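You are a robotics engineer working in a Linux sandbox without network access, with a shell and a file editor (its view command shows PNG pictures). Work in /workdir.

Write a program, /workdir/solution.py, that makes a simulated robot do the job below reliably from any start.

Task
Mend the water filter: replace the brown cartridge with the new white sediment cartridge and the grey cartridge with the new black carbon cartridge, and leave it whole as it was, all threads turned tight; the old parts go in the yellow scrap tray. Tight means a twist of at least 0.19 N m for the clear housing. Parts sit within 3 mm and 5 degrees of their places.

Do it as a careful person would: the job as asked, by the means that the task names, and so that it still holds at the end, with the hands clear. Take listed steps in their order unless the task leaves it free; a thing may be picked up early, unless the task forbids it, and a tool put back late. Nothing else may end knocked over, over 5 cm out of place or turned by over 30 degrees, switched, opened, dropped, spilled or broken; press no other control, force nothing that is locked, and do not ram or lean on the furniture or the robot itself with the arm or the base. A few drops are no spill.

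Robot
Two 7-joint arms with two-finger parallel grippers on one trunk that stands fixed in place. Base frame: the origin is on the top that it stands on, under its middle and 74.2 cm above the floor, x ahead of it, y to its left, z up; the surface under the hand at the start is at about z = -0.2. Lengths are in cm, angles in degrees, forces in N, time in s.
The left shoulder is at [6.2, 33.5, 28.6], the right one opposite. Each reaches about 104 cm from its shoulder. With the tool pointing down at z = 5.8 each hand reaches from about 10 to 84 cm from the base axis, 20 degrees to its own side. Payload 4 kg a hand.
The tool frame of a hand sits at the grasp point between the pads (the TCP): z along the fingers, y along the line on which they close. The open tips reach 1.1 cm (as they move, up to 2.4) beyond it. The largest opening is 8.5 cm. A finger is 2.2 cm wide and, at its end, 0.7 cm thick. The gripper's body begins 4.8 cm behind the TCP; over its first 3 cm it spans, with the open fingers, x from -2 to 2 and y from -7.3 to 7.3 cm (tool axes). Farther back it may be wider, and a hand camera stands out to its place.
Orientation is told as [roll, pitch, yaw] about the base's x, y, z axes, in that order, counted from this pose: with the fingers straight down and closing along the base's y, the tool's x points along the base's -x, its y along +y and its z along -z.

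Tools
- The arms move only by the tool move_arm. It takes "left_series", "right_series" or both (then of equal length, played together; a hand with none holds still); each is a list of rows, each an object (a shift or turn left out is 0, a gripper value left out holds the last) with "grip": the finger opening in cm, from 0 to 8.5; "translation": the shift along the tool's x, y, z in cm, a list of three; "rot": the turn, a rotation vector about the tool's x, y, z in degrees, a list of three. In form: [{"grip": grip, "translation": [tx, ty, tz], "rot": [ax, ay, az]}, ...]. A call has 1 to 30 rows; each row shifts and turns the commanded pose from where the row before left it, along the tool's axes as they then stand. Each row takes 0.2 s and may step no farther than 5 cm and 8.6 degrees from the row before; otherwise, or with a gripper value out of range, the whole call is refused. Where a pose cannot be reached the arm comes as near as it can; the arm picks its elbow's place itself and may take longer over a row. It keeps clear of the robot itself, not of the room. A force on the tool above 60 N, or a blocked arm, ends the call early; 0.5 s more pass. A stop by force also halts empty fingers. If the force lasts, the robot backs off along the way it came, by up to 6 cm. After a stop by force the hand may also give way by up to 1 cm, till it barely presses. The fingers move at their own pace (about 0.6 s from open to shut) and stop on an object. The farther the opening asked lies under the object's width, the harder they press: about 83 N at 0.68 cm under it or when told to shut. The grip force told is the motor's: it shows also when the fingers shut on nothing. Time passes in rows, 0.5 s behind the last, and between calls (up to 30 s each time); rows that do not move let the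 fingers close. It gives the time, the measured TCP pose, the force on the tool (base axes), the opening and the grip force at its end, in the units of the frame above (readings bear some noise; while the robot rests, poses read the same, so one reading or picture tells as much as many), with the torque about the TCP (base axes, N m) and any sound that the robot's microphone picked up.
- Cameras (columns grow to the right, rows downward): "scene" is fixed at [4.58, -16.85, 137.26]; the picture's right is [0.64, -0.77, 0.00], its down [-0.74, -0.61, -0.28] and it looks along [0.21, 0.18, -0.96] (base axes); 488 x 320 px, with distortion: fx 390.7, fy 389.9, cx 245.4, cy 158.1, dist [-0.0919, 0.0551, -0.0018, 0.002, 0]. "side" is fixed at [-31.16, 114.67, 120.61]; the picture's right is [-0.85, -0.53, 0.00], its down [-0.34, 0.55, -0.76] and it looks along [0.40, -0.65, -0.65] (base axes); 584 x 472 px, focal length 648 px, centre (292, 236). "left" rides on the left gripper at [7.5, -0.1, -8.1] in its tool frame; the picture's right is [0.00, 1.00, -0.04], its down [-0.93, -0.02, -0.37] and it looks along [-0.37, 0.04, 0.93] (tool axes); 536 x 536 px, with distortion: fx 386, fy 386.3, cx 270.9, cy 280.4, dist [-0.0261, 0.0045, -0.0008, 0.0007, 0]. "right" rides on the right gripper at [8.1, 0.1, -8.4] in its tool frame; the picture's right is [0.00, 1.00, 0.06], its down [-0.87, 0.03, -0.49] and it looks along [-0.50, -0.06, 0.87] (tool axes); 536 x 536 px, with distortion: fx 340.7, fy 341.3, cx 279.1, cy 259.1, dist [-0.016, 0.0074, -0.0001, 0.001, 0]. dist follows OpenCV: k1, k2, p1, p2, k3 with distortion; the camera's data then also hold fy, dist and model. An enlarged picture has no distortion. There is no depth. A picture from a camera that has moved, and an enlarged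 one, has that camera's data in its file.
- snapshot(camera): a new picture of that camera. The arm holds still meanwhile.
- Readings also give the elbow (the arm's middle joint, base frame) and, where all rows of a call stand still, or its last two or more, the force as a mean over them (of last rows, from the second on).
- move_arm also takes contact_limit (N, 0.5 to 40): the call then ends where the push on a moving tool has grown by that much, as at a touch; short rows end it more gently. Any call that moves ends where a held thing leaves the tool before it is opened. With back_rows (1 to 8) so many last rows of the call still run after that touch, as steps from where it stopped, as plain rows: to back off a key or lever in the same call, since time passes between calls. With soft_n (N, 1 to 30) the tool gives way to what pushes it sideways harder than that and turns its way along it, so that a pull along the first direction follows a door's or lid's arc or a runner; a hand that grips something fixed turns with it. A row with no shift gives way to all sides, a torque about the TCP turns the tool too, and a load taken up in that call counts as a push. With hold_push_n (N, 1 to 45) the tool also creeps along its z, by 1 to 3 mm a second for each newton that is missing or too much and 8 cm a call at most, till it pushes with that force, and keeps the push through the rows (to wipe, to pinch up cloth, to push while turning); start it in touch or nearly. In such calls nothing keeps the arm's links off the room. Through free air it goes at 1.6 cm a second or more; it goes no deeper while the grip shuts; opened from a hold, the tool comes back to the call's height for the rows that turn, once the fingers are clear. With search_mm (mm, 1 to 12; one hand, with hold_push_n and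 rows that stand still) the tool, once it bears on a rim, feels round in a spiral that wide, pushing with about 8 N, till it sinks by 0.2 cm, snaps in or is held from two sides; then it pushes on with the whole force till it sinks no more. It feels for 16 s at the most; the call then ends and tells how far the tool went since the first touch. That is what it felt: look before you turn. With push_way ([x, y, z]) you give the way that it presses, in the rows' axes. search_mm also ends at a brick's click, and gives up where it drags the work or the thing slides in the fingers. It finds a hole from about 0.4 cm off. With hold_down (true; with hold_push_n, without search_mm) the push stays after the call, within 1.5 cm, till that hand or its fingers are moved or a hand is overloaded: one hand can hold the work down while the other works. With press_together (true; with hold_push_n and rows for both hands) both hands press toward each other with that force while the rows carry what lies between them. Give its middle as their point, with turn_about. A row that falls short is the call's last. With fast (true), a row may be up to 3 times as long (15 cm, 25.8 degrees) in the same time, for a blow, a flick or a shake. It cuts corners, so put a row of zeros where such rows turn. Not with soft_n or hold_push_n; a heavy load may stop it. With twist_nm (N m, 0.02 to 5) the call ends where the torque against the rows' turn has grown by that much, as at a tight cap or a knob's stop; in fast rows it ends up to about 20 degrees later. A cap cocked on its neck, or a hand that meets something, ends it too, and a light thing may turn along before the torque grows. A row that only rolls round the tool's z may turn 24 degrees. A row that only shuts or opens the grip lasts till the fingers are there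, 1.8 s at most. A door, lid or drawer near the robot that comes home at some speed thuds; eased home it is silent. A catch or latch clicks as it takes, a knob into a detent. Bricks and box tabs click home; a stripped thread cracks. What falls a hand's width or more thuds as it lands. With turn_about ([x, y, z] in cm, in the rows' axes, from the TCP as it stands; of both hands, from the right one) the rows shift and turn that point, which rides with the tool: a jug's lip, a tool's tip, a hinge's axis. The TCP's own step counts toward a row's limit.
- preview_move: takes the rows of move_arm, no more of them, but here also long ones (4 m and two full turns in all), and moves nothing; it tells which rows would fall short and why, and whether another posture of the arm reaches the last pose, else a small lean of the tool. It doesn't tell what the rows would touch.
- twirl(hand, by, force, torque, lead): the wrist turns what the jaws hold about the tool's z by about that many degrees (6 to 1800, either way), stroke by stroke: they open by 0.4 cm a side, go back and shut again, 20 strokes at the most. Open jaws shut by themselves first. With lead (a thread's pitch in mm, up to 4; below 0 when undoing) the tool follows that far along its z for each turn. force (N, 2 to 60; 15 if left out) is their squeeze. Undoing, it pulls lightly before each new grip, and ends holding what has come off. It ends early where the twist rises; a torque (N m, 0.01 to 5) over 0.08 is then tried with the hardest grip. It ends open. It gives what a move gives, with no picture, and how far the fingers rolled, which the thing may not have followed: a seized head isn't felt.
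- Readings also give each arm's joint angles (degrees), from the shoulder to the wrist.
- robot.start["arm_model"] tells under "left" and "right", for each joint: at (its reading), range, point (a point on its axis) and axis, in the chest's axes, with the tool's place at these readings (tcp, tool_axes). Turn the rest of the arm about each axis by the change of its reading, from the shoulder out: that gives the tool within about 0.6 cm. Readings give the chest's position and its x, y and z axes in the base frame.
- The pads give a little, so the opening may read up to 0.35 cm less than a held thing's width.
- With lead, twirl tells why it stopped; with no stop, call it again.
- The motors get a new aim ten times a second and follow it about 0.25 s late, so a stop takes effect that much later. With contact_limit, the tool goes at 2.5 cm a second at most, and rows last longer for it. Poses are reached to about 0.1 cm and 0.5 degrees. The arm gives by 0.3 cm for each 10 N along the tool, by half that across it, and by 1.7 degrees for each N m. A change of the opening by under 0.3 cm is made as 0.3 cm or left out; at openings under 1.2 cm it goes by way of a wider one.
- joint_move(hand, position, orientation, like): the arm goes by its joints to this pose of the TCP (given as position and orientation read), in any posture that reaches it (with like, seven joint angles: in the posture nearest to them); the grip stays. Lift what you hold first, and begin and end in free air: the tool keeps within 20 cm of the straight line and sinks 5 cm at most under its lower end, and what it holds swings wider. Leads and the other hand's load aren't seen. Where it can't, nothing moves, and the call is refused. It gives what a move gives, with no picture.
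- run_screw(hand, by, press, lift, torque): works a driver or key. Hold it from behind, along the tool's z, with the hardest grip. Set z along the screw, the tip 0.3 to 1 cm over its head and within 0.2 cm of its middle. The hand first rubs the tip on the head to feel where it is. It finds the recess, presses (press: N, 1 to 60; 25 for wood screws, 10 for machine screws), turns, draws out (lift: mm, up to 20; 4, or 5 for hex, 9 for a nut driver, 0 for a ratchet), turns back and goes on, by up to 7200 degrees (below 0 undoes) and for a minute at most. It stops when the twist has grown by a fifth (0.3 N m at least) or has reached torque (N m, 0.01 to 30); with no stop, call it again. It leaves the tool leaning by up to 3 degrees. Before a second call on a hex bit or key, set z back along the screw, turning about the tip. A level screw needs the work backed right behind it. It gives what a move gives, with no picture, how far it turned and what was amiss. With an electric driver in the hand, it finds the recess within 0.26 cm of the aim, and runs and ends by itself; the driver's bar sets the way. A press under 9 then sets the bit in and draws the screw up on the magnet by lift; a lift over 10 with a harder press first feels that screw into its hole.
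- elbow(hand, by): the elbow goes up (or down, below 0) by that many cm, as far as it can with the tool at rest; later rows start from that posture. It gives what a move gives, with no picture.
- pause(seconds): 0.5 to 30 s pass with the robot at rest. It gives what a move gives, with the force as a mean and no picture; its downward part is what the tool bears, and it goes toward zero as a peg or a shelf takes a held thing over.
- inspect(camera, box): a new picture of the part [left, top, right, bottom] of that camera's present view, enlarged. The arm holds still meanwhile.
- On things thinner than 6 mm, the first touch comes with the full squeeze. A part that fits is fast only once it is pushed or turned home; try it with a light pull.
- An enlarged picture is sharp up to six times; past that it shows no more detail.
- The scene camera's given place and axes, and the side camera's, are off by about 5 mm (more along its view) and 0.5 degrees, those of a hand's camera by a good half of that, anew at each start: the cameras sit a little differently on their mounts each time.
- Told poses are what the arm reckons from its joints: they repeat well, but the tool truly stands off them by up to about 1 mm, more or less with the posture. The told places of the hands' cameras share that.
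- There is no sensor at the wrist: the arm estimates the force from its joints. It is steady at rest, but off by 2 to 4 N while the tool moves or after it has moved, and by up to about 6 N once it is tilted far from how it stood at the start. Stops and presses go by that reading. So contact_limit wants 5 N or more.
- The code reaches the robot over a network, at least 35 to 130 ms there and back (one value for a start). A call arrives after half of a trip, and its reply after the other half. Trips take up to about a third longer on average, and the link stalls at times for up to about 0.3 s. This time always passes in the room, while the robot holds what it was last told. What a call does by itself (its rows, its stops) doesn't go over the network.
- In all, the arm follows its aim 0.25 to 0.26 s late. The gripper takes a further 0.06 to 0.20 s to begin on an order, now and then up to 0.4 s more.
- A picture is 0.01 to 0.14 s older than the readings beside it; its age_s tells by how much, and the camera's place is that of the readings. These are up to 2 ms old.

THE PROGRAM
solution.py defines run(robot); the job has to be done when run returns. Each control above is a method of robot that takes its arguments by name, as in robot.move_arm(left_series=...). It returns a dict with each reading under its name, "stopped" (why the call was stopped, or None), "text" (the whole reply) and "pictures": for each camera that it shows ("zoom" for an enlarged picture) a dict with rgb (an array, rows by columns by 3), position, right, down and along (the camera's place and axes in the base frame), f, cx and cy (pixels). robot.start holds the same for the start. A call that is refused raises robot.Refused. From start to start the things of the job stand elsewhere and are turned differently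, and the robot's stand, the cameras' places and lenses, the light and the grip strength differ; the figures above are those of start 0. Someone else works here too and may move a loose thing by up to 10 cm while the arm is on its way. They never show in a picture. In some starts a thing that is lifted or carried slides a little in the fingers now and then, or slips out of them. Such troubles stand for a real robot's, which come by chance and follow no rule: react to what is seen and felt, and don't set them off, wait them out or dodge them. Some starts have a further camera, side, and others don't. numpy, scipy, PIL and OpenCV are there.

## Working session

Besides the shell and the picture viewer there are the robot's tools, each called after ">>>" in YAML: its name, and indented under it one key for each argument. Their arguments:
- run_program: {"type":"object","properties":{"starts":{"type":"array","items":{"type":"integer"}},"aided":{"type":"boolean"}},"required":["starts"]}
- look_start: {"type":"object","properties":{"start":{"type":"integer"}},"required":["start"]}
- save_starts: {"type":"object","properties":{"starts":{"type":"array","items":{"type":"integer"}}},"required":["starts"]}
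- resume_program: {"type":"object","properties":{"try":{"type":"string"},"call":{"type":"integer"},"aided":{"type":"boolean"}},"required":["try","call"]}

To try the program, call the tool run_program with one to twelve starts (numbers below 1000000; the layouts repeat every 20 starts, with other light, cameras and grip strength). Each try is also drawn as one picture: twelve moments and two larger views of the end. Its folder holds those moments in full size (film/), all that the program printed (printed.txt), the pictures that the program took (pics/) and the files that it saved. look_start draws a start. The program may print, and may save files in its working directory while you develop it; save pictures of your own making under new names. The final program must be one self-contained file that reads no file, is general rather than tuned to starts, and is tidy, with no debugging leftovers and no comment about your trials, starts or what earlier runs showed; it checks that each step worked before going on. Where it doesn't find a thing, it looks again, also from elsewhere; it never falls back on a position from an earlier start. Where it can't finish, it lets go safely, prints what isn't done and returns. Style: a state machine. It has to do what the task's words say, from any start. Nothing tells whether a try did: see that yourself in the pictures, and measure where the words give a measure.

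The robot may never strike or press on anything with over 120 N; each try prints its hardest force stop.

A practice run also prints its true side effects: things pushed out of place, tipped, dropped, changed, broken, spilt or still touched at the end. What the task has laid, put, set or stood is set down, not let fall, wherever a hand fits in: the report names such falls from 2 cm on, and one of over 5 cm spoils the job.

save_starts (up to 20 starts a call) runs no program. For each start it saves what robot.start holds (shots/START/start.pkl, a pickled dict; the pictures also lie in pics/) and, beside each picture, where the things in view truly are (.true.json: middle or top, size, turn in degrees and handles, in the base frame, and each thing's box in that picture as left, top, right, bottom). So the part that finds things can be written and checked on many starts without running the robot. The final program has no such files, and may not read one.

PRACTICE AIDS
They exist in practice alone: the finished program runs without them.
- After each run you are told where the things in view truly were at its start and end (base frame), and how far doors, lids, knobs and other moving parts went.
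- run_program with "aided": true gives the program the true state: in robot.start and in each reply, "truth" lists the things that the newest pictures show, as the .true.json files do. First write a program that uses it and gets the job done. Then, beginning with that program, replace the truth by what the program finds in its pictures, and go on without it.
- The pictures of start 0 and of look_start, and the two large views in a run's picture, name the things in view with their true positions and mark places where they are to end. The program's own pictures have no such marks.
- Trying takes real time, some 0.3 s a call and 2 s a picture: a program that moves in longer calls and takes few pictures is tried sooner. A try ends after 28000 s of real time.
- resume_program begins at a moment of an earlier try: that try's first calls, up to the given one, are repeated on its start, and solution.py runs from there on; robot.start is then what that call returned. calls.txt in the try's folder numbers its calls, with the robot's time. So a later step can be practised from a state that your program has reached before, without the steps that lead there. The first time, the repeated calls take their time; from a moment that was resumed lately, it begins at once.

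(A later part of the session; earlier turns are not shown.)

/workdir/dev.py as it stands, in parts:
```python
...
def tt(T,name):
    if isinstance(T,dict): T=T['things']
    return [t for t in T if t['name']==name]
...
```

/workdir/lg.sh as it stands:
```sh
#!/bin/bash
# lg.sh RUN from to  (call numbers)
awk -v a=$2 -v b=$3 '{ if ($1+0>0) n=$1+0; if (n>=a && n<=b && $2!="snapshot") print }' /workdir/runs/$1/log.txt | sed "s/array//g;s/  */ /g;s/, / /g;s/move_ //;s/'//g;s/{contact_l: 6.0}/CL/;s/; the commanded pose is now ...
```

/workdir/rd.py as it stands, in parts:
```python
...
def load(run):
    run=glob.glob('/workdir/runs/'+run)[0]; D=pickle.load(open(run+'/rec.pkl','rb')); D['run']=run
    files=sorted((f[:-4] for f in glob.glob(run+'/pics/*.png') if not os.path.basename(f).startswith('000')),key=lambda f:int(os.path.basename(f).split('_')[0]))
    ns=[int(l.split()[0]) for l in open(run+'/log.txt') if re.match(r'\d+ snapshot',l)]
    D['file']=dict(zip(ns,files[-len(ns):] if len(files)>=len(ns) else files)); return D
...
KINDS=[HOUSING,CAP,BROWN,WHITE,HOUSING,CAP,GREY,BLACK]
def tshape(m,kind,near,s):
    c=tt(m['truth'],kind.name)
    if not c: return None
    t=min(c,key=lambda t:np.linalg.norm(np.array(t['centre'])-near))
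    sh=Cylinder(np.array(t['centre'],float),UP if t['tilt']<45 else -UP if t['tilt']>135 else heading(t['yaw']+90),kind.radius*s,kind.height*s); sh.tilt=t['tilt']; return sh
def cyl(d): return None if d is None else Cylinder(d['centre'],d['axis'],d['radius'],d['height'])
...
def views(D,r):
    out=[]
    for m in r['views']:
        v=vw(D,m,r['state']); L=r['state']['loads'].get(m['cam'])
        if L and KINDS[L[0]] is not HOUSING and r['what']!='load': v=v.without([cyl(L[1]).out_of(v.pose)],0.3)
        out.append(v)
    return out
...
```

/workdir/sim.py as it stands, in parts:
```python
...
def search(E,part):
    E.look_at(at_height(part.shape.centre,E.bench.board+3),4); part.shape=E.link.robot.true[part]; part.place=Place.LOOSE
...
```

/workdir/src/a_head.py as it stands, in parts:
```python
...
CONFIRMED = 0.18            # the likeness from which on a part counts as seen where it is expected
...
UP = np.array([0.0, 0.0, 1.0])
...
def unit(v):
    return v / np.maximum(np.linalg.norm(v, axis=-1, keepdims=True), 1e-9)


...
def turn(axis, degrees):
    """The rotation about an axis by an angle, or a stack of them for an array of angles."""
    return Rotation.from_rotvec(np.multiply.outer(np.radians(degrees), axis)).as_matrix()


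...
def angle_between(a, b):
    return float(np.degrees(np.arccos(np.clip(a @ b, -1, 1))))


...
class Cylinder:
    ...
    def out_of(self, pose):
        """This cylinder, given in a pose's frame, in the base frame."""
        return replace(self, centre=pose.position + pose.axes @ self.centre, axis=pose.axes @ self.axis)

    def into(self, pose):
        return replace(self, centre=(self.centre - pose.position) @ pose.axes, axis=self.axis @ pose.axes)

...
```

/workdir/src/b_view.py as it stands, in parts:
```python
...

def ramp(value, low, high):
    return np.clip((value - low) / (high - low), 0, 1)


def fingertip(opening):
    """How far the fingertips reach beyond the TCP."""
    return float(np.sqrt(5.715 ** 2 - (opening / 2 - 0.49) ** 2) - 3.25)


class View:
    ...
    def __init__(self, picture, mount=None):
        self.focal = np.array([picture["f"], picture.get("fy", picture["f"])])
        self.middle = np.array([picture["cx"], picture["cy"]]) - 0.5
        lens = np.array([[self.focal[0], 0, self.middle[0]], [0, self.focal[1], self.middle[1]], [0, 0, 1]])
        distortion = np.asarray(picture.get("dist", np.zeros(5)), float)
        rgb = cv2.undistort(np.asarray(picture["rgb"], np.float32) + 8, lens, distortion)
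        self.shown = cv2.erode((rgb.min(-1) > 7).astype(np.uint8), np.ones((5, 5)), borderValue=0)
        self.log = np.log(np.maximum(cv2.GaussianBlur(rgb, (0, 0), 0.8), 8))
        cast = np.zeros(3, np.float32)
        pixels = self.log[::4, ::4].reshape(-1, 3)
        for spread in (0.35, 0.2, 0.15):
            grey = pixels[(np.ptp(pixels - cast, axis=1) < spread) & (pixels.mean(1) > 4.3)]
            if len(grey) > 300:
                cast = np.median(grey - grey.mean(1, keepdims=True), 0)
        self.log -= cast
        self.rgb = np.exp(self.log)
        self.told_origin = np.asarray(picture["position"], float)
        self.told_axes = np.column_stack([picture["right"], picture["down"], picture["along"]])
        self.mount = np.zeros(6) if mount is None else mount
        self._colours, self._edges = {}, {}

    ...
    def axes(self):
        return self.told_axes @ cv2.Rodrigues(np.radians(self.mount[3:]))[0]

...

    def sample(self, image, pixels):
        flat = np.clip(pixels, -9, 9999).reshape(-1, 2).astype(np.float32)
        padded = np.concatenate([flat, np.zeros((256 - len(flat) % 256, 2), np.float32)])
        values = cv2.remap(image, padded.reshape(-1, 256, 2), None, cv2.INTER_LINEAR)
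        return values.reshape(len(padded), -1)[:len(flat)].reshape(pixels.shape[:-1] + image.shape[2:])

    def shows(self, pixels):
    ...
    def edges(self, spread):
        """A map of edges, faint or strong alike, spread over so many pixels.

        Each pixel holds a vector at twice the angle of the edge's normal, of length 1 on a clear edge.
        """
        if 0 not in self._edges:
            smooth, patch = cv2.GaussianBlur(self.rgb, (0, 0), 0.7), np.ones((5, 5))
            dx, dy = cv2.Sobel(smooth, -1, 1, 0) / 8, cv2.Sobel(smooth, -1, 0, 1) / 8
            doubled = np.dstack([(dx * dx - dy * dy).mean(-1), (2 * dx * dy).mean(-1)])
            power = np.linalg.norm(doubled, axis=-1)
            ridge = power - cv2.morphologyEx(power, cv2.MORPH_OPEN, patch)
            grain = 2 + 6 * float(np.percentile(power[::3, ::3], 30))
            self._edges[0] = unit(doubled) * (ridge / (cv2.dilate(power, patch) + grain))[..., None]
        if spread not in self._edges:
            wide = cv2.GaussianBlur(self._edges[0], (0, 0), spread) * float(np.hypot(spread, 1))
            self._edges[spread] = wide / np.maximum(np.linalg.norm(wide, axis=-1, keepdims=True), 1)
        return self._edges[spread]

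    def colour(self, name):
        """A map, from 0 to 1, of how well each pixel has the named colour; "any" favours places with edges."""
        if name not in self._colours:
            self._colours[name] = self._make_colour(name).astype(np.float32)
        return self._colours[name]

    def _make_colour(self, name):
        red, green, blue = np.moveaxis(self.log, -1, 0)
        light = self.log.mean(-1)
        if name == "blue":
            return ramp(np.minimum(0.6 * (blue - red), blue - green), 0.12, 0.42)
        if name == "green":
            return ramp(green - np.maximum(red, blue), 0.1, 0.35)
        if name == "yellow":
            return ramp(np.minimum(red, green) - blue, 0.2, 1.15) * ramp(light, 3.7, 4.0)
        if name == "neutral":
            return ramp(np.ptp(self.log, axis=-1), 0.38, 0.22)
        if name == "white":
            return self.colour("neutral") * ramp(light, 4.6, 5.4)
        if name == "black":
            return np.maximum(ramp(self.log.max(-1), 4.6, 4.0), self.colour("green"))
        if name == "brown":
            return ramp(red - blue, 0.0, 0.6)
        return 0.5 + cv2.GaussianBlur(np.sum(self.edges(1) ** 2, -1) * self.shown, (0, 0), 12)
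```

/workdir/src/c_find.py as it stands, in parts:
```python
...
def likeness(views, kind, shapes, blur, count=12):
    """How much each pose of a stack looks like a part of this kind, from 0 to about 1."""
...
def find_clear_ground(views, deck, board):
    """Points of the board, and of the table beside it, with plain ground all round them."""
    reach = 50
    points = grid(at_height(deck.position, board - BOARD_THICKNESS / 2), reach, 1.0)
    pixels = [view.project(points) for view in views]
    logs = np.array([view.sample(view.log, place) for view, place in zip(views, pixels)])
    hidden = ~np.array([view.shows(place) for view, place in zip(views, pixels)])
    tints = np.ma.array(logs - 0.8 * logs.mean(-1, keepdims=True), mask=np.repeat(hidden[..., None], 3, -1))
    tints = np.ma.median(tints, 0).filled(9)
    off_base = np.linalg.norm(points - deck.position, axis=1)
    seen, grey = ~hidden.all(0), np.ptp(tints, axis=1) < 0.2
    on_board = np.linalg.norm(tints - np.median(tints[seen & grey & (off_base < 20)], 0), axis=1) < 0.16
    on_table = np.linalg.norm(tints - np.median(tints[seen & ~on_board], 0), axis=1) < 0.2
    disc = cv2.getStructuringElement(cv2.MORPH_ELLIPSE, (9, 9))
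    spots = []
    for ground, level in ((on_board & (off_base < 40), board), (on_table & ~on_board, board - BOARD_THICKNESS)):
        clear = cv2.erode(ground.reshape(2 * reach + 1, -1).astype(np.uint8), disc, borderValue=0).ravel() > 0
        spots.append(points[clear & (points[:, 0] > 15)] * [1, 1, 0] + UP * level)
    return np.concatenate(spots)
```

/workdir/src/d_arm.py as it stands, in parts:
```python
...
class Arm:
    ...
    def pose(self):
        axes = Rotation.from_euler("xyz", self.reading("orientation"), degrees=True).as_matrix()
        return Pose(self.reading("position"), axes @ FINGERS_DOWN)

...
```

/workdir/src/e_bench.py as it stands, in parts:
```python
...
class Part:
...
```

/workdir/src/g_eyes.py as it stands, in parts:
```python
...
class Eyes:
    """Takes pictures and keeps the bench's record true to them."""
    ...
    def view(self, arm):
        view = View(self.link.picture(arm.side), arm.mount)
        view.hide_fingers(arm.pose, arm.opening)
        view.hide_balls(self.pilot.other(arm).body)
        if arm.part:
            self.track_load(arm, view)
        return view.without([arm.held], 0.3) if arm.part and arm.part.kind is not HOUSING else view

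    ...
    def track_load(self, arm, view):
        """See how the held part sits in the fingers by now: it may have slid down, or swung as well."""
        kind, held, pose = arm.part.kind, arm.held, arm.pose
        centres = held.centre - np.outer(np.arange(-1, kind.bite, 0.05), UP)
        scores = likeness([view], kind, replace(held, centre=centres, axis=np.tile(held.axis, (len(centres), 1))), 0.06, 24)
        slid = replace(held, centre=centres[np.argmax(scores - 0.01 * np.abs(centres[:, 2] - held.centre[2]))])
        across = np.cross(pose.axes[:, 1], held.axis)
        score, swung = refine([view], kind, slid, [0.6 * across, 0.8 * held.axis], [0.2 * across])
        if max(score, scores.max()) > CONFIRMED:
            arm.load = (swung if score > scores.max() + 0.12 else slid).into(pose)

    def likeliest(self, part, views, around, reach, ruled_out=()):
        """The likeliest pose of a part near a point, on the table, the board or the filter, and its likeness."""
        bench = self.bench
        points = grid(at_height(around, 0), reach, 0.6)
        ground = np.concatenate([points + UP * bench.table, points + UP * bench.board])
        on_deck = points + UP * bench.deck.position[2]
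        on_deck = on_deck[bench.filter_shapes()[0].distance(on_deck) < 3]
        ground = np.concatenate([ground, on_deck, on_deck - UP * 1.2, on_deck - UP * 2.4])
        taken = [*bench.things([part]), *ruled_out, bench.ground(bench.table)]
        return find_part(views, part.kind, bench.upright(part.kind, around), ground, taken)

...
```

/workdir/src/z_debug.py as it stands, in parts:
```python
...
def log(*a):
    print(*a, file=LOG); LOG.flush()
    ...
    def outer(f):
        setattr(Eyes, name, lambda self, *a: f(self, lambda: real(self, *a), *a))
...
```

```bash
cd /workdir && python3 - <<'E'
p='src/b_view.py'; s=open(p).read()
s=s.replace('''        self.log = np.log(np.maximum(cv2.GaussianBlur(rgb, (0, 0), 0.8), 8))
        cast = np.zeros(3, np.float32)
        pixels = self.log[::4, ::4].reshape(-1, 3)
''','''        self.rgb = np.maximum(cv2.GaussianBlur(rgb, (0, 0), 0.8), 8)
        cast = np.zeros(3, np.float32)
        pixels = np.log(self.rgb[::4, ::4]).reshape(-1, 3)
''')
s=s.replace('''        self.log -= cast
        self.rgb = np.exp(self.log)
''','''        self.rgb /= np.exp(cast)
''')
s=s.replace('''    def sample(self, image, pixels):
''','''    def sample(self, image, pixels):
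        """The values of a picture, or of a packed map, at these pixels."""
''')
s=s.replace('''        return values.reshape(len(padded), -1)[:len(flat)].reshape(pixels.shape[:-1] + image.shape[2:])
''','''        if image.dtype == np.int16:
            values = values / np.float32(MAP_STEPS)
        return values.reshape(len(padded), -1)[:len(flat)].reshape(pixels.shape[:-1] + image.shape[2:])
''')
s=s.replace('''            self._edges[0] = unit(doubled) * (ridge / (cv2.dilate(power, patch) + grain))[..., None]''','''            self._edges[0] = packed(unit(doubled) * (ridge / (cv2.dilate(power, patch) + grain))[..., None])''')
s=s.replace('''            wide = cv2.GaussianBlur(self._edges[0], (0, 0), spread) * float(np.hypot(spread, 1))
            self._edges[spread] = wide / np.maximum(np.linalg.norm(wide, axis=-1, keepdims=True), 1)''','''            wide = cv2.GaussianBlur(self._edges[0] * np.float32(np.hypot(spread, 1) / MAP_STEPS), (0, 0), spread)
            self._edges[spread] = packed(wide / np.maximum(np.linalg.norm(wide, axis=-1, keepdims=True), 1))''')
s=s.replace("self._make_colour(name).astype(np.float32)","packed(self._make_colour(name))")
s=s.replace('''        red, green, blue = np.moveaxis(self.log, -1, 0)
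        light = self.log.mean(-1)
''','''        log = np.log(self.rgb)
        red, green, blue = np.moveaxis(log, -1, 0)
        light = log.mean(-1)
''').replace("self.log","log")
s=s.replace('''def ramp(value''','''MAP_STEPS = 1000


def packed(values):
    """A map of small numbers as integers, to save memory."""
    return np.round(values * MAP_STEPS).astype(np.int16)


def ramp(value''')
s=s.replace('''        if name == "neutral":
            return ramp(np.ptp(log, axis=-1), 0.38, 0.22)
        if name == "white":
            return self.colour("neutral") * ramp(light, 4.6, 5.4)''','''        if name == "white":
            return ramp(np.ptp(log, axis=-1), 0.38, 0.22) * ramp(light, 4.6, 5.4)''')
s=s.replace('''        if name == "green":
            return ramp(green - np.maximum(red, blue), 0.1, 0.35)
''','').replace('self.colour("green"))','ramp(green - np.maximum(red, blue), 0.1, 0.35))')
open(p,'w').write(s)
p='src/c_find.py'; s=open(p).read()
s=s.replace("logs = np.array([view.sample(view.log, place) for view, place in zip(views, pixels)])","logs = np.log1p([view.sample(view.rgb, place) for view, place in zip(views, pixels)])")
open(p,'w').write(s)
E
grep -n '"neutral"\|"green"\|\.log\b' src/*.py; python3 t13.py;  ./lg.sh 017_start200 436 504 190
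```

```text
src/b_view.py:32:        pixels = np.log(self.rgb[::4, ::4]).reshape(-1, 3)
src/b_view.py:127:        log = np.log(self.rgb)
start 93 93
loaded 95 95
18 views 185 186
caps 245 198
tray 267 253
search 269 269
search 284 284
search 285 284
search 299 299
ground 299 299
436 t1002 r 4 [36.96 7.73 22.27] [0.2 0.0 -137.3] F [-0.6 0.2 0.6] Tz -0.13 w 6.79 g 0 j3 -11 j7 -15 
== FIT (clear housing 1) fitter right real 1523 cpu 41
437 t1004 r 1 [36.96 7.73 22.25] [0.2 0.0 -137.3] F [-1.2 0.2 1.2] Tz -0.15 w 7.66 g 0 j3 -11 j7 -15 
438 t1009 joint r 0 [31.93 -37.35 22.19] [0.0 0.0 68.1] F [-0.4 0.1 0.9] Tz 0.0 w 7.66 g 0 j3 7 j7 -102 
440 t1015 joint r 0 [31.93 -37.36 22.19] [0.3 0.0 168.0] F [0.6 -0.1 0.6] Tz 0.07 w 7.66 g 0 j3 6 j7 -3 
441 t1018 r 13 CL [31.97 -37.39 16.05] [-0.2 -0.3 168.0] F [-0.5 1.0 1.1] Tz 0.11 w 7.66 g 0 j3 0 j7 -2 
 SEE clear housing 0.41 moved [-0.04 -0.05 -0.22] ERR (([ 0.03 -0.04 -0.11]) 0)
443 t1019 r 1 [31.93 -37.42 15.24] [0.0 0.4 168.0] F [-0.3 0.4 1.7] Tz 0.06 w 7.66 g 0 j3 0 j7 -2 
444 t1022 r 12 CL [31.94 -37.41 9.46] [-0.1 -0.2 168.1] F [-0.8 -1.0 1.1] Tz 0.13 w 7.66 g 0 j3 0 j7 -2 
445 t1023 r 1 [31.95 -37.41 9.51] [-0.1 -0.2 168.0] F [-1.2 -1.6 1.9] Tz 0.17 w 5.35 g 72 j3 0 j7 -2 
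446 t1026 r 11 [31.85 -37.41 29.63] [-0.1 -0.1 168.0] F [-1.2 0.0 0.1] Tz -0.06 w 5.35 g 72 j3 0 j7 -2 
 SEE load clear housing 0.36 moved [-0. -0. -0.15] 0.0 ERR (([-0.05 0.01 -0.06]) 0)
448 t1031 joint r 0 [37.32 -2.42 29.38] [0.0 -0.1 -44.1] F [0.6 -0.5 0.0] Tz 0.18 w 5.35 g 72 j3 -3 j7 91 
 SEE load clear housing 0.23 moved [-0. 0. -0.15] 0.0 ERR (([-0.03 -0.  -0.16]) 0)
450 t1037 joint r 0 [37.29 -2.4 29.41] [0.0 0.0 -143.7] F [-0.8 -0.4 -0.4] Tz 0.03 w 5.35 g 71 j3 1 j7 -8 
 SEE load clear housing 0.25 moved [0. 0. 0.] 0.0 ERR (([-0.  -0.01 -0.19]) 0)
 SEE filter 0.68 moved [ 0.03 -0.04] ERR [-0.13 -0.07 -0.05 -0.07]
452 t1038 r 1 [37.27 -2.43 27.69] [0.0 0.0 -144.2] F [-0.7 1.4 1.0] Tz 0.09 w 5.35 g 72 j3 1 j7 -8 
453 t1040 r 5 CL [37.35 -2.47 25.6] [0.0 0.0 -143.7] F [-2.9 -0.1 0.8] Tz 0.0 w 5.35 g 72 j3 1 j7 -8 
454 t1042 r 11 CL [37.23 -2.55 23.97] [0.0 0.0 -143.7] F [-1.1 0.3 0.8] Tz -0.02 w 5.35 g 71 j3 1 j7 -8 
455 t1046 r 17 CL [37.39 -2.52 15.61] [0.0 0.0 -143.7] F [-1.9 0.2 1.0] Tz 0.06 w 5.35 g 72 j3 0 j7 -8 
456 t1048 r 19 CL [37.33 -2.43 14.82] [0.0 0.1 -143.7] F [-0.3 0.9 0.7] Tz 0.13 w 5.35 g 71 j3 0 j7 -8 stopped in row 7 (right hand): the force on the tool changed by as much as was asked; t
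457 t1050 r 6 CL [37.33 -2.42 14.82] [0.0 0.1 -143.6] F [-0.2 0.8 0.8] Tz 0.14 w 5.35 g 72 j3 0 j7 -8 stopped in row 4 (right hand): the force on the tool changed by as much as was asked; th
458 t1055 r 4 {hold_push: 8 search_mm: 4} [37.33 -2.43 14.82] [-0.1 0.1 -144.1] F [0.1 0.6 1.0] Tz 0.16 w 5.35 g 71 j3 0 j7 -8 stopped in row 4 (right hand): it sank and bears again or is he
== TIGHTEN (clear housing 1) fitter right real 1652 cpu 42
459 t1062 r 30 {twist_nm: 0.5} [37.33 -2.43 14.77] [-0.1 0.2 156.1] F [-0.1 0.7 0.8] Tz 0.09 w 5.35 g 72 j3 15 j7 -60 
460 t1068 r 30 {twist_nm: 0.5} [37.29 -2.42 14.72] [0.0 0.1 96.2] F [0.0 0.9 -3.1] Tz 0.01 w 5.35 g 72 j3 30 j7 -111 
461 t1071 r 12 {twist_nm: 0.5} [37.29 -2.42 14.7] [-0.1 0.1 72.0] F [-0.8 0.8 -2.5] Tz 0.0 w 5.35 g 71 j3 37 j7 -131 
462 t1072 r 1 [37.31 -2.38 14.88] [0.0 -0.2 72.0] F [-1.5 -0.7 0.5] Tz 0.02 w 6.79 g 0 j3 37 j7 -131 
463 t1075 r 12 [37.27 -2.4 14.81] [0.2 0.3 -143.8] F [-1.0 0.0 1.9] Tz 0.16 w 6.79 g 0 j3 -1 j7 -9 
464 t1076 r 1 [37.29 -2.49 14.8] [-0.1 -0.2 -144.0] F [0.7 1.4 1.2] Tz 0.02 w 6.79 g 0 j3 -1 j7 -8 
465 t1077 r 1 [37.26 -2.45 14.85] [-0.1 -0.1 -143.9] F [-1.3 1.7 1.5] Tz 0.03 w 5.32 g 68 j3 -1 j7 -8 
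466 t1084 r 30 {twist_nm: 0.5} [37.24 -2.4 14.79] [-0.1 -0.2 156.2] F [-1.2 4.2 2.1] Tz 0.13 w 5.32 g 68 j3 14 j7 -60 
467 t1090 r 30 {twist_nm: 0.5} [37.3 -2.36 14.77] [-0.1 -0.3 96.1] F [-1.6 3.8 0.6] Tz 0.04 w 5.32 g 68 j3 31 j7 -110 
468 t1093 r 12 {twist_nm: 0.5} [37.32 -2.36 14.74] [-0.1 -0.3 72.0] F [-0.8 3.6 0.3] Tz 0.07 w 5.32 g 68 j3 37 j7 -130 
469 t1095 r 1 [37.33 -2.37 14.75] [-0.1 -0.3 72.0] F [-1.7 -0.2 0.4] Tz 0.03 w 6.75 g 0 j3 37 j7 -130 
470 t1098 r 12 [37.33 -2.47 14.86] [-0.2 -0.1 -143.9] F [-1.7 -0.9 0.4] Tz -0.01 w 6.75 g 0 j3 -2 j7 -9 
471 t1099 r 1 [37.27 -2.45 14.83] [-0.3 -0.1 -144.1] F [0.1 1.0 1.0] Tz 0.05 w 6.75 g 0 j3 -2 j7 -9 
472 t1100 r 1 [37.28 -2.45 14.87] [-0.3 0.0 -144.1] F [0.3 1.5 1.0] Tz 0.04 w 5.32 g 71 j3 -2 j7 -9 
473 t1106 r 30 {twist_nm: 0.5} [37.26 -2.41 14.82] [-0.3 -0.1 156.0] F [-2.0 1.9 1.4] Tz 0.01 w 5.32 g 71 j3 15 j7 -59 
474 t1113 r 30 {twist_nm: 0.5} [37.32 -2.39 14.76] [-0.3 -0.1 95.9] F [1.2 2.6 0.9] Tz 0.02 w 5.32 g 70 j3 30 j7 -111 
475 t1116 r 12 {twist_nm: 0.5} [37.33 -2.4 14.74] [-0.2 -0.1 72.3] F [0.6 4.3 0.2] Tz 0.04 w 5.32 g 70 j3 37 j7 -131 
476 t1118 r 1 [37.33 -2.4 14.75] [-0.3 -0.1 72.2] F [-0.1 0.4 0.5] Tz 0.02 w 6.75 g 0 j3 37 j7 -131 
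477 t1120 r 12 [37.27 -2.5 14.82] [0.0 -0.1 -143.8] F [-0.9 0.6 0.7] Tz 0.1 w 6.75 g 0 j3 -2 j7 -9 
478 t1121 r 1 [37.26 -2.48 14.85] [0.0 -0.1 -144.1] F [-1.1 0.2 0.6] Tz 0.1 w 6.75 g 0 j3 -2 j7 -9 
479 t1122 r 1 [37.25 -2.47 14.87] [0.0 -0.1 -144.1] F [-1.4 -0.1 1.1] Tz 0.09 w 5.35 g 74 j3 -2 j7 -9 
480 t1129 r 30 {twist_nm: 0.5} [37.25 -2.4 14.82] [0.0 -0.1 156.0] F [-0.4 0.3 1.6] Tz 0.0 w 5.35 g 73 j3 13 j7 -61 
481 t1135 r 30 {twist_nm: 0.5} [37.3 -2.35 14.79] [0.0 -0.1 95.9] F [-0.7 3.5 0.4] Tz 0.09 w 5.35 g 74 j3 30 j7 -111 
482 t1138 r 12 {twist_nm: 0.5} [37.32 -2.36 14.77] [0.0 -0.1 72.0] F [0.1 1.0 1.2] Tz 0.05 w 5.35 g 74 j3 36 j7 -131 
483 t1139 r 1 [37.21 -2.45 14.84] [0.0 -0.1 72.0] F [-2.7 0.6 0.1] Tz 0.0 w 6.79 g 0 j3 36 j7 -131 
484 t1142 r 12 [37.32 -2.38 14.83] [-0.1 0.1 -143.7] F [-0.9 -0.4 0.8] Tz -0.01 w 6.79 g 0 j3 -1 j7 -8 
485 t1143 r 1 [37.2 -2.53 14.8] [-0.1 0.1 -144.0] F [-1.9 -0.1 0.6] Tz 0.08 w 6.79 g 0 j3 -1 j7 -8 
486 t1144 r 1 [37.19 -2.52 14.83] [-0.1 0.1 -143.9] F [-1.6 0.9 1.4] Tz 0.1 w 5.25 g 65 j3 -1 j7 -8 
487 t1151 r 30 {twist_nm: 0.5} [37.2 -2.4 14.77] [-0.1 0.1 156.0] F [-1.2 2.3 0.0] Tz 0.04 w 5.25 g 64 j3 14 j7 -60 
488 t1157 r 30 {twist_nm: 0.5} [37.27 -2.34 14.75] [-0.1 0.1 96.0] F [0.6 5.8 0.4] Tz 0.12 w 5.25 g 65 j3 30 j7 -112 
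489 t1160 r 12 {twist_nm: 0.5} [37.32 -2.35 14.73] [-0.2 0.1 72.0] F [1.9 4.5 1.2] Tz 0.14 w 5.25 g 64 j3 36 j7 -132 
490 t1162 r 1 [37.32 -2.34 14.74] [-0.2 0.1 71.9] F [-0.5 1.3 1.2] Tz 0.08 w 6.79 g 0 j3 36 j7 -132 
491 t1164 r 12 [37.2 -2.49 14.89] [0.0 0.2 -143.9] F [1.5 0.1 1.0] Tz -0.01 w 6.83 g 0 j3 -3 j7 -10 
492 t1165 r 1 [37.3 -2.48 14.78] [-0.2 -0.3 -144.0] F [-0.6 0.8 -0.2] Tz 0.08 w 6.83 g 0 j3 -3 j7 -10 
493 t1166 r 1 [37.29 -2.45 14.81] [-0.2 -0.3 -144.0] F [-1.3 1.2 1.2] Tz 0.13 w 5.35 g 70 j3 -3 j7 -10 
494 t1173 r 30 {twist_nm: 0.5} [37.28 -2.44 14.76] [-0.2 -0.3 156.2] F [-1.4 3.1 0.5] Tz 0.13 w 5.35 g 69 j3 12 j7 -61 
495 t1175 r 30 {twist_nm: 0.5} [37.28 -2.44 14.75] [-0.2 -0.3 140.5] F [-0.4 3.2 0.5] Tz 0.22 w 5.35 g 70 j3 16 j7 -74 stopped in row 10 (right hand): the torque grew by the amount asked 
496 t1176 r 30 {twist_nm: 0.5} [37.28 -2.44 14.75] [-0.2 -0.3 140.4] F [-0.5 1.9 0.9] Tz 0.2 w 5.35 g 70 j3 16 j7 -74 stopped in row 3 (right hand): the torque grew by the amount asked 
497 t1177 r 1 [37.28 -2.44 14.77] [-0.2 -0.2 140.4] F [-0.4 1.4 0.9] Tz 0.11 w 6.79 g 0 j3 16 j7 -74 
498 t1179 r 4 [37.3 -2.42 22.16] [-0.2 -0.2 140.4] F [-2.0 0.1 1.3] Tz -0.01 w 6.79 g 0 j3 17 j7 -77 
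499 t1182 joint r 0 [40.37 -35.83 30.88] [-2.0 -2.1 133.0] F [0.6 1.1 0.5] Tz 0.02 w 6.79 g 0 j3 12 j7 -37 
500 t1185 joint r 0 [19.74 -52.69 37.02] [-0.2 -0.2 124.9] F [-1.2 -0.1 1.7] Tz 0.02 w 6.79 g 0 j3 0 j7 0 
501 t1187 l 8 [32.93 1.66 21.06] [51.4 -13.7 -45.4] F [-1.3 3.1 3.3] Tz -0.38 w 0.0 g 63 j3 -2 j7 110 
== CHECK None fitter right real 1966 cpu 42
502 t1188 l 1 [32.95 1.7 22.19] [51.5 -13.8 -45.4] F [-0.9 1.5 3.3] Tz -0.06 w 0.0 g 63 j3 -3 j7 112 
503 t1189 l 1 [32.95 1.7 22.18] [51.5 -13.8 -45.4] F [-0.9 1.6 3.1] Tz -0.08 w 8.5 g 0 j3 -3 j7 112 
504 t1192 joint l 0 [30.17 -20.77 23.72] [0.2 -0.2 -0.1] F [-0.8 1.2 0.9] Tz -0.02 w 8.5 g 0 j3 -4 j7 113 
```

```bash
cd /workdir && cat > tight.py <<'E'
import re,sys,glob
for f in sorted(glob.glob(f'/workdir/runs/{sys.argv[1]}*/log.txt')):
    out=[];on=False;last={}
    for l in open(f):
        if l.startswith('=='):
            if on: out.append((round(tot),stops))
            on='TIGHTEN' in l; tot=0; stops=[]
        m=re.match(r'\d+ t\d+ \S+ (\w) \d+ (\{.*?\})? ?\[.*?\] \[.*?, .*?, (.*?)\].*Tz (\S+)',l)
        if m:
            y=float(m[3])
            if on and m[2] and 'twist' in m[2]:
                tot+=(last[m[1]]-y+90)%360-90
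                if 'torque grew' in l: stops.append((round(tot,1),float(m[4])))
            last[m[1]]=y
    print(f.split('/')[-2],*out)
E
python3 tight.py 017; python3 - <<'E'
from rd import *
for r in ['017_start200','017_start206','017_start210']:
    D=load(r); print(tt(D['truth0'],'clear housing')); print(tt(D['views'][-1]['truth'],'clear housing'))
E
```

```text
017_start200 (798, [(797.5, 0.15), (797.5, 0.11)]) (795, [(795.1, 0.22), (795.2, 0.2)])
017_start201 (624, [(624.0, -0.14), (624.0, -0.13)]) (622, [(621.7, -0.13), (621.8, -0.16)])
017_start202 (616, [(615.9, 0.09), (615.9, 0.09)]) (657, [(657.5, 0.08), (657.5, 0.03)])
017_start206 (609, [(609.0, 0.16), (609.1, 0.16)]) (608, [(608.3, 0.28), (608.3, 0.28)])
017_start207 (806, [(805.9, 0.11), (805.9, 0.07)]) (807, [(807.1, 0.18), (807.5, 0.1)])
017_start209 (863, [(863.3, -0.02), (863.4, -0.03)]) (860, [(859.9, 0.02), (859.8, 0.14), (859.9, 0.06)])
017_start210 (813, [(812.5, 0.02), (812.7, 0.1)]) (804, [(803.6, -0.08), (803.6, -0.07)])
017_start211 (646, [(645.3, -0.26), (646.3, -0.09)]) (645, [(644.7, -0.08), (645.0, 0.03)])
017_start213
017_start214 (840, [(839.6, 0.2), (839.9, 0.19)]) (866, [(866.3, 0.08), (866.4, 0.07)])
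[{'name': 'clear housing', 'centre': [36.8, 7.7, 10.5], 'size': [5.4, 5.3, 11.7], 'yaw': 164.0, 'tilt': 0, 'foot_top_z': [4.7, 16.4]}, {'name': 'clear housing', 'centre': [37.3, -2.5, 10.4], 'size': [5.4, 5.3, 11.7], 'yaw': -18.0, 'tilt': 0, 'foot_top_z': [4.6, 16.2]}]
[{'name': 'clear housing', 'centre': [36.9, 7.7, 10.3], 'size': [5.4, 5.3, 11.7], 'yaw': -129.0, 'tilt': 0, 'foot_top_z': [4.5, 16.2]}, {'name': 'clear housing', 'centre': [37.3, -2.5, 10.3], 'size': [5.4, 5.3, 11.7], 'yaw': 48.0, 'tilt': 0, 'foot_top_z': [4.5, 16.2]}]
[{'name': 'clear housing', 'centre': [38.6, 6.9, 10.8], 'size': [5.6, 5.5, 12.1], 'yaw': -90.0, 'tilt': 0, 'foot_top_z': [4.8, 16.8]}, {'name': 'clear housing', 'centre': [38.6, -3.7, 10.8], 'size': [5.6, 5.5, 12.1], 'yaw': -90.0, 'tilt': 0, 'foot_top_z': [4.8, 16.8]}]
[{'name': 'clear housing', 'centre': [38.7, 6.6, 10.8], 'size': [5.6, 5.5, 12.1], 'yaw': 165.0, 'tilt': 0, 'foot_top_z': [4.8, 16.8]}, {'name': 'clear housing', 'centre': [38.7, -3.9, 10.8], 'size': [5.6, 5.5, 12.1], 'yaw': 118.0, 'tilt': 0, 'foot_top_z': [4.8, 16.8]}]
[{'name': 'clear housing', 'centre': [42.9, 4.1, 10.0], 'size': [5.5, 5.5, 12.0], 'yaw': 3.0, 'tilt': 0, 'foot_top_z': [4.1, 16.0]}, {'name': 'clear housing', 'centre': [53.3, 4.8, 10.0], 'size': [5.5, 5.5, 12.0], 'yaw': 3.0, 'tilt': 0, 'foot_top_z': [4.1, 16.0]}]
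[{'name': 'clear housing', 'centre': [43.0, 4.4, 10.0], 'size': [5.5, 5.5, 12.0], 'yaw': 31.0, 'tilt': 0, 'foot_top_z': [4.1, 16.0]}, {'name': 'clear housing', 'centre': [53.5, 4.9, 10.0], 'size': [5.5, 5.5, 12.0], 'yaw': -103.0, 'tilt': 0, 'foot_top_z': [4.1, 16.0]}]
```

```bash
cd /workdir && cat > moved.py <<'E'
import re,sys,glob,numpy as np
for f in sorted(glob.glob(f'/workdir/runs/{sys.argv[1]}*/log.txt')):
    n=0
    for l in open(f):
        if l[0].isdigit(): n=l.split()[0]
        m=re.match(r'  SEE (.*) (\S+) moved \[(.*?)\](.*?)ERR (.*)',l)
        if not m or m[1]=='tray': continue
        mv=np.array(m[3].split(),float); e=re.search(r'\[(.*?)\]',m[5]); e=np.array(e[1].replace(',',' ').split(),float) if e else np.zeros(1)
        if np.abs(mv).max()>.6 or np.abs(e).max()>.45 or (float(m[2])<.3 and 'load' not in m[1]) or (m[1]=='filter' and (float(m[2])<.6 or np.abs(e).max()>.25)): print(f.split('/')[-2][9:],n,l.strip().replace('array','').replace('  ',' '))
E
python3 moved.py 017
```

```text
207 435 SEE load grey cartridge 0.37 moved [ 0.46 -0.  1.27] 0.0 ERR (([-0.24, 0.07, -0.11]), 0)
209 238 SEE load brown cartridge 0.35 moved [-0.47 0.  0.55] 2.7 ERR (([-0.45, -0.04, 0.52]), 0)
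209 241 SEE load brown cartridge 0.34 moved [0. 0. 0.] 0.0 ERR (([-0.46, 0.01, 0.52]), 3)
209 243 SEE load brown cartridge 0.34 moved [-0. 0. 0.] 0.0 ERR (([-0.48, -0.03, 0.51]), 3)
209 245 SEE load brown cartridge 0.36 moved [ 0. -0. -0.] 0.0 ERR (([-0.45, -0.11, 0.54]), 3)
209 267 SEE filter 0.96 moved [0.03 0.08] ERR [ 0.26 -0.01 0.22 -0.02]
209 316 SEE load black carbon cartridge 0.34 moved [-0.45 -0.  0.85] 2.8 ERR (([-0.43, -0.03, 0.56]), 1)
209 319 SEE load black carbon cartridge 0.37 moved [ 0. -0. 0.] 0.0 ERR (([-0.46, -0.02, 0.54]), 0)
209 327 SEE load black carbon cartridge 0.36 moved [-0.  -0.  -0.05] 0.0 ERR (([-0.44, -0.03, 0.53]), 4)
214 321 SEE load brown cartridge 0.36 moved [-0.3 -0.  0.73] 2.9 ERR (([-0.29, -0.04, 0.6 ]), 0)
214 324 SEE load brown cartridge 0.31 moved [ 0. -0. -0.1] 0.0 ERR (([-0.29, 0. , 0.53]), 0)
214 326 SEE load brown cartridge 0.31 moved [-0.  0.  0.05] 0.0 ERR (([-0.29, -0.01, 0.59]), 0)
214 328 SEE load brown cartridge 0.33 moved [-0. -0. 0.] 0.0 ERR (([-0.26, 0.02, 0.53]), 3)
214 606 SEE filter 0.58 moved [-0.02 -0.09] ERR [-0.02 -0.05 0.05 -0.07]
```

```bash
cd /workdir && cat > t14.py <<'E'
from rd import *
for run in sorted(glob.glob('runs/017*/rec.pkl')):
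  D=load(run.split('/')[1]); seen=set(); out=[]
  for r in D['rec']:
    if r['what']!='load': continue
    m=r['views'][0]; i,l=r['state']['loads'][m['cam']]
    if KINDS[i] in seen: continue
    seen.add(KINDS[i]); t=tt(m['truth'],KINDS[i].name)[0]
    out.append('%s m%.2f w%.2f t%s h%.1f/%.1f'%(KINDS[i].name[:3],2*l['radius'],m['reading'][m['cam']+'_width'],t['size'][:2],l['height'],t['size'][2]))
  print(run[14:17],*out[:5])
E
python3 t14.py
```

```text
200 cle m5.29 w5.35 t[5.4, 5.3] h11.7/11.7 blu m2.92 w2.97 t[3.0, 3.0] h1.9/1.9 bro m3.43 w3.53 t[3.5, 3.3] h8.8/8.8 whi m3.43 w3.36 t[3.5, 3.3] h8.8/8.8 gre m3.43 w3.39 t[3.5, 3.3] h8.8/8.8
201 cle m5.59 w5.72 t[5.7, 5.7] h12.4/12.5 blu m3.08 w3.12 t[3.2, 3.2] h2.0/2.0 bro m3.63 w3.60 t[3.8, 3.6] h9.3/9.4 whi m3.63 w3.72 t[3.8, 3.6] h9.3/9.4 gre m3.63 w3.76 t[3.8, 3.6] h9.3/9.4
202 cle m5.70 w5.75 t[5.8, 5.7] h12.6/12.6 blu m3.14 w3.15 t[3.2, 3.2] h2.0/2.0 bro m3.70 w3.72 t[3.8, 3.6] h9.5/9.5 whi m3.70 w3.76 t[3.8, 3.6] h9.5/9.5 gre m3.70 w3.72 t[3.8, 3.6] h9.5/9.5
206 bla m3.54 w3.65 t[3.6, 3.5] h9.0/9.1 cle m5.45 w5.55 t[5.6, 5.5] h12.0/12.1 blu m3.00 w3.05 t[3.1, 3.1] h2.0/1.9 bro m3.54 w3.65 t[3.6, 3.5] h9.0/9.1 whi m3.54 w3.65 t[3.6, 3.5] h9.0/9.1
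207 bla m3.52 w3.59 t[3.6, 3.4] h9.0/9.0 cle m5.42 w5.48 t[5.5, 5.4] h12.0/11.9 blu m2.98 w3.00 t[3.0, 3.0] h1.9/1.9 bro m3.52 w3.49 t[3.6, 3.4] h9.0/9.0 whi m3.52 w3.44 t[3.6, 3.4] h9.0/9.0
209 whi m3.64 w3.72 t[3.7, 3.5] h9.3/9.3 cle m5.61 w5.69 t[5.7, 5.6] h12.4/12.3 blu m3.09 w3.12 t[3.1, 3.1] h2.0/2.0 bro m3.64 w3.67 t[3.7, 3.5] h9.3/9.3 gre m3.64 w3.67 t[3.7, 3.5] h9.3/9.3
210 cle m5.42 w5.44 t[5.5, 5.5] h12.0/12.0 blu m2.99 w3.04 t[3.0, 3.0] h1.9/1.9 bro m3.52 w3.57 t[3.6, 3.4] h9.0/9.0 whi m3.52 w3.59 t[3.6, 3.4] h9.0/9.0 gre m3.52 w3.59 t[3.6, 3.4] h9.0/9.0
211 cle m6.09 w6.16 t[6.2, 6.1] h13.4/13.4 blu m3.36 w3.33 t[3.4, 3.4] h2.2/2.1 bro m3.95 w3.92 t[4.0, 3.8] h10.1/10.1 whi m3.95 w3.97 t[4.0, 3.8] h10.1/10.1 gre m3.95 w4.03 t[4.0, 3.8] h10.1/10.1
214 cle m6.04 w6.04 t[6.1, 6.1] h13.3/13.4 blu m3.33 w3.32 t[3.4, 3.4] h2.2/2.1 bro m3.92 w4.00 t[4.0, 3.8] h10.0/10.1 whi m3.92 w3.84 t[4.0, 3.8] h10.0/10.1 gre m3.92 w4.00 t[4.0, 3.8] h10.0/10.1
```

```bash
cd /workdir && python3 - <<'E'
p='src/g_eyes.py'; s=open(p).read()
a=s.index("        kind, held, pose = arm.part.kind, arm.held, arm.pose\n"); b=s.index("    def likeliest")
s=s[:a]+'''        kind, held, pose = arm.part.kind, arm.held, arm.pose
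        pads = pose.position + pose.axes[:, 2] * (fingertip(arm.opening) - min(kind.bite / 2, 1.5))
        slides, swings = np.array(list(product(np.arange(-1, kind.bite, 0.05), (0, *range(4, 33, 2), *range(-32, -3, 2))))).T
        turns = turn(pose.axes[:, 1], swings)
        centres = pads + np.einsum("nij,nj->ni", turns, held.centre - np.outer(slides, UP) - pads)
        scores = likeness([view], kind, replace(held, centre=centres, axis=turns @ held.axis), 0.06, 24)
        best = int(np.argmax(scores - 0.02 * np.abs(slides) - 0.1 * (swings != 0)))
        globals().get('DBG', {})['score'] = round(scores[best], 2)
        if scores[best] > CONFIRMED:
            arm.load = replace(held, centre=centres[best], axis=turns[best] @ held.axis).into(pose)

'''+s[b:]
open(p,'w').write(s)
E
cat > t15.py <<'E'
from rd import *
dev.DBG={}
class A:
    held=property(lambda s:s.load.out_of(s.pose))
for run in sorted(sum([glob.glob(f'runs/{a}*/rec.pkl') for a in sys.argv[1:]],[])):
  D=load(run.split('/')[1]); out={}
  for r in D['rec']:
    if r['what']!='load' or not r['views']: continue
    m=r['views'][0]; i,l=r['state']['loads'][m['cam']]; v=views(D,r)[0]
    a=A(); a.part=Part(KINDS[i],None,None); a.pose=v.pose; a.opening=m['reading'][m['cam']+'_width']; a.load=cyl(l)
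    t=tshape(m,KINDS[i],a.held.centre,r['state']['scale'])
    if t is None: continue
    if t.tilt<2: a.load=replace(t.into(a.pose),centre=t.into(a.pose).centre*[1,0,1]); a.load=replace(a.held,centre=a.held.centre+UP*np.random.uniform(0,1)).into(a.pose)
    old=a.load; t0=time.time(); Eyes(None,None,None).track_load(a,v); e=a.load.centre-t.into(a.pose).centre
    out.setdefault(KINDS[i].name[:3],[]).append((dev.DBG['score'],abs(e[0]),abs(e[2]),angle_between(old.axis,a.load.axis)))
  print(run[5:17],'%.2fs'%(time.time()-t0),*['%s s%.2f x%.1f z%.1f a%.0f'%(k,np.min(x,0)[0],*np.max(x,0)[1:]) for k,x in sorted(out.items())],sep=' | ')
E
python3 t15.py 017 014
```

```text
Traceback (most recent call last):
  File "/workdir/t15.py", line 14, in <module>
    old=a.load; t0=time.time(); Eyes(None,None,None).track_load(a,v); e=a.load.centre-t.into(a.pose).centre
                                ~~~~~~~~~~~~~~~~~~~~~~~~~~~~~~~^^^^^
  File "/workdir/src/g_eyes.py", line 179, in track_load
    scores = likeness([view], kind, replace(held, centre=centres, axis=turns @ held.axis), 0.06, 24)
  File "/workdir/src/c_find.py", line 87, in likeness
    amount, shown = view.look_up(kind.colour, some.outline(view.origin, -0.5, 2))
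                    ~~~~~~~~~~~~^^^^^^^^^^^^^^^^^^^^^^^^^^^^^^^^^^^^^^^^^^^^^^^^^
  File "/workdir/src/b_view.py", line 70, in look_up
    return self.sample(self.colour(colour), pixels), self.shows(pixels)
                       ~~~~~~~~~~~^^^^^^^^
  File "/workdir/src/b_view.py", line 123, in colour
    self._colours[name] = packed(self._make_colour(name))
                                 ~~~~~~~~~~~~~~~~~^^^^^^
  File "/workdir/src/b_view.py", line 140, in _make_colour
    return 0.5 + cv2.GaussianBlur(np.sum(self.edges(1) ** 2, -1) * self.shown, (0, 0), 12)
                 ~~~~~~~~~~~~~~~~^^^^^^^^^^^^^^^^^^^^^^^^^^^^^^^^^^^^^^^^^^^^^^^^^^^^^^^^^
cv2.error: OpenCV(4.12.0) /io/opencv/modules/imgproc/src/filter.simd.hpp:2998: error: (-213:The function/feature is not implemented) Unsupported combination of source format (=4), and buffer format (=5) in function 'getLinearRowFilter'
```

```bash
cd /workdir && sed -i 's|np.sum(self.edges(1) \*\* 2, -1)|np.sum((self.edges(1) / np.float32(MAP_STEPS)) ** 2, -1)|' src/b_view.py && python3 t15.py 017 014
```

```text
014_start0/r | 0.17s | bla s0.42 x0.0 z0.1 a0 | blu s0.32 x0.0 z0.1 a0 | bro s0.33 x0.0 z0.1 a0 | cle s0.20 x0.0 z0.2 a0 | gre s0.40 x0.0 z0.3 a0 | whi s0.35 x0.0 z0.0 a0
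014_start7/r | 0.18s
017_start200 | 0.09s | bla s0.32 x0.0 z0.2 a0 | blu s0.23 x0.0 z0.2 a0 | bro s0.32 x0.0 z0.2 a0 | cle s0.24 x0.0 z0.3 a0 | gre s0.19 x0.0 z0.2 a0 | whi s0.13 x0.0 z0.8 a0
017_start201 | 0.09s | bla s0.26 x0.0 z0.2 a0 | blu s0.28 x0.0 z0.2 a0 | bro s0.25 x0.0 z0.2 a0 | cle s0.23 x0.0 z0.3 a0 | gre s0.22 x0.1 z0.2 a0 | whi s0.27 x0.0 z0.1 a0
017_start202 | 0.09s | bla s0.26 x0.0 z0.2 a0 | blu s0.23 x0.0 z0.2 a0 | bro s0.30 x0.0 z0.2 a0 | cle s0.21 x0.0 z0.2 a0 | gre s0.25 x0.0 z0.2 a0 | whi s0.00 x0.0 z1.0 a0
017_start206 | 0.09s | bla s0.26 x0.1 z0.1 a0 | blu s0.26 x0.0 z0.2 a0 | bro s0.30 x0.0 z0.2 a0 | cle s0.20 x0.0 z0.3 a0 | gre s0.23 x0.0 z0.2 a0 | whi s0.18 x0.0 z0.1 a0
017_start207 | 0.10s | bla s0.29 x0.1 z0.2 a0 | blu s0.24 x0.0 z0.2 a0 | bro s0.24 x0.0 z0.2 a0 | cle s0.29 x0.0 z0.4 a0 | gre s0.21 x0.1 z0.3 a0 | whi s0.18 x0.0 z0.3 a0
017_start209 | 0.10s | bla s0.24 x0.4 z0.5 a0 | blu s0.24 x0.0 z0.3 a0 | bro s0.27 x0.5 z0.5 a0 | cle s0.26 x0.0 z0.3 a0 | gre s0.28 x0.0 z0.3 a0 | whi s0.08 x0.3 z0.2 a0
017_start210 | 0.09s | bla s0.33 x0.0 z0.2 a0 | blu s0.29 x0.0 z0.3 a0 | bro s0.22 x0.1 z0.3 a0 | cle s0.19 x0.0 z0.3 a0 | gre s0.26 x0.1 z0.4 a0 | whi s0.18 x0.0 z0.3 a0
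017_start211 | 0.19s | bla s0.33 x0.0 z0.2 a0 | blu s0.28 x0.0 z0.3 a0 | bro s0.19 x0.0 z0.2 a0 | cle s0.25 x0.0 z0.7 a0 | gre s0.21 x0.0 z0.2 a0 | whi s0.10 x0.0 z0.9 a0
017_start214 | 0.10s | bla s0.26 x0.0 z0.1 a0 | blu s0.29 x0.0 z0.1 a0 | bro s0.18 x0.3 z0.5 a0 | cle s0.20 x0.0 z0.3 a0 | gre s0.26 x0.0 z0.1 a0 | whi s0.01 x0.0 z0.8 a0
```

```bash
cd /workdir && sed -i 's|kind, held, pose = arm.part.kind, arm.held, arm.pose|kind, held, pose = replace(arm.part.kind, colour="any"), arm.held, arm.pose|' src/g_eyes.py && sed -i 's/    if t is None: continue/    if t is None or t.tilt in(2,3,4): continue/' t15.py && python3 t15.py 017; grep -h "SEE \(white\|black\|blue\|clear\|grey\|brown\)" runs/017*/log.txt | awk '{for(i=1;i<=NF;i++) if($i=="moved") print $2,$(i-1)}' | sort | awk '{a[$1]=a[$1]" "$2} END{for(k in a) print k, substr(a[k],1,60)}'; grep -h "SEE search\|SEE seat" runs/017*/log.txt | awk '{print $2,$3,($2=="seat"?$5:$6)}' | sort | awk '{a[$1$2]=a[$1$2]" "$3} END{for(k in a) print k, a[k]}'
```

```text
017_start200 | 0.09s | bla s0.33 x0.0 z0.2 a0 | blu s0.23 x0.0 z0.2 a0 | bro s0.32 x0.0 z0.2 a0 | cle s0.24 x0.0 z0.3 a0 | gre s0.19 x0.0 z0.2 a0 | whi s0.27 x0.0 z0.2 a0
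017_start201 | 0.09s | bla s0.27 x0.0 z0.2 a0 | blu s0.28 x0.0 z0.2 a0 | bro s0.26 x0.0 z0.2 a0 | cle s0.23 x0.0 z0.3 a0 | gre s0.22 x0.1 z0.2 a0 | whi s0.32 x0.0 z0.1 a0
017_start202 | 0.10s | bla s0.26 x0.0 z0.2 a0 | blu s0.24 x0.0 z0.2 a0 | bro s0.28 x0.0 z0.3 a0 | cle s0.21 x0.0 z0.2 a0 | gre s0.25 x0.0 z0.2 a0 | whi s0.27 x0.0 z0.2 a0
017_start206 | 0.09s | bla s0.26 x0.1 z0.1 a0 | blu s0.26 x0.0 z0.2 a0 | bro s0.30 x0.0 z0.1 a0 | cle s0.20 x0.0 z0.2 a0 | gre s0.23 x0.0 z0.2 a0 | whi s0.24 x0.0 z0.0 a0
017_start207 | 0.09s | bla s0.29 x0.1 z0.2 a0 | blu s0.24 x0.0 z0.3 a0 | bro s0.24 x0.0 z0.2 a0 | cle s0.29 x0.0 z0.4 a0 | gre s0.21 x0.1 z0.3 a0 | whi s0.21 x0.0 z0.3 a0
017_start209 | 0.10s | bla s0.27 x0.0 z0.2 a0 | blu s0.24 x0.0 z0.3 a0 | bro s0.30 x0.0 z0.2 a0 | cle s0.26 x0.0 z0.3 a0 | gre s0.28 x0.0 z0.3 a0 | whi s0.26 x0.1 z0.2 a0
017_start210 | 0.09s | bla s0.34 x0.0 z0.2 a0 | blu s0.30 x0.0 z0.2 a0 | bro s0.22 x0.1 z0.3 a0 | cle s0.19 x0.0 z0.3 a0 | gre s0.26 x0.1 z0.4 a0 | whi s0.27 x0.0 z0.2 a0
017_start211 | 0.09s | bla s0.33 x0.0 z0.2 a0 | blu s0.28 x0.0 z0.3 a0 | bro s0.19 x0.0 z0.2 a0 | cle s0.26 x0.0 z0.6 a0 | gre s0.21 x0.0 z0.2 a0 | whi s0.28 x0.0 z0.2 a0
017_start214 | 0.10s | bla s0.27 x0.0 z0.1 a0 | blu s0.29 x0.0 z0.1 a0 | bro s0.19 x0.0 z0.2 a0 | cle s0.20 x0.0 z0.2 a0 | gre s0.25 x0.0 z0.2 a0 | whi s0.19 x0.0 z0.1 a0
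brown  0.51 0.51 0.53 0.53 0.54 0.55 0.55 0.56 0.57 0.57 0.59 0.6
grey  0.39 0.4 0.42 0.43 0.44 0.44 0.45 0.47 0.51 0.52 0.52 0.54 
white  0.32 0.39 0.43 0.51 0.53 0.53 0.53 0.54 0.55 0.55
clear  0.34 0.35 0.36 0.37 0.38 0.39 0.4 0.4 0.4 0.4 0.41 0.41 0.4
black  0.41 0.53 0.53 0.53 0.53 0.54 0.55 0.55 0.56 0.56 0.65
blue  0.5 0.5 0.5 0.52 0.53 0.53 0.53 0.54 0.54 0.54 0.54 0.55 0.
seatclear  0.22 0.23 0.23 0.23 0.23 0.24 0.24 0.24 0.24 0.25 0.25 0.26 0.27 0.27 0.27 0.28 0.29 0.29
searchwhite  0.29 0.36 0.39 0.45 0.48 0.49 0.5 0.51 0.51 0.52 0.54 0.55 0.56 0.58 0.58 0.59 0.6 0.6
searchblack  0.28 0.35 0.44 0.44 0.49 0.51 0.53 0.55 0.57 0.58 0.59 0.6 0.61 0.62 0.62 0.63 0.64 0.64 0.66
```

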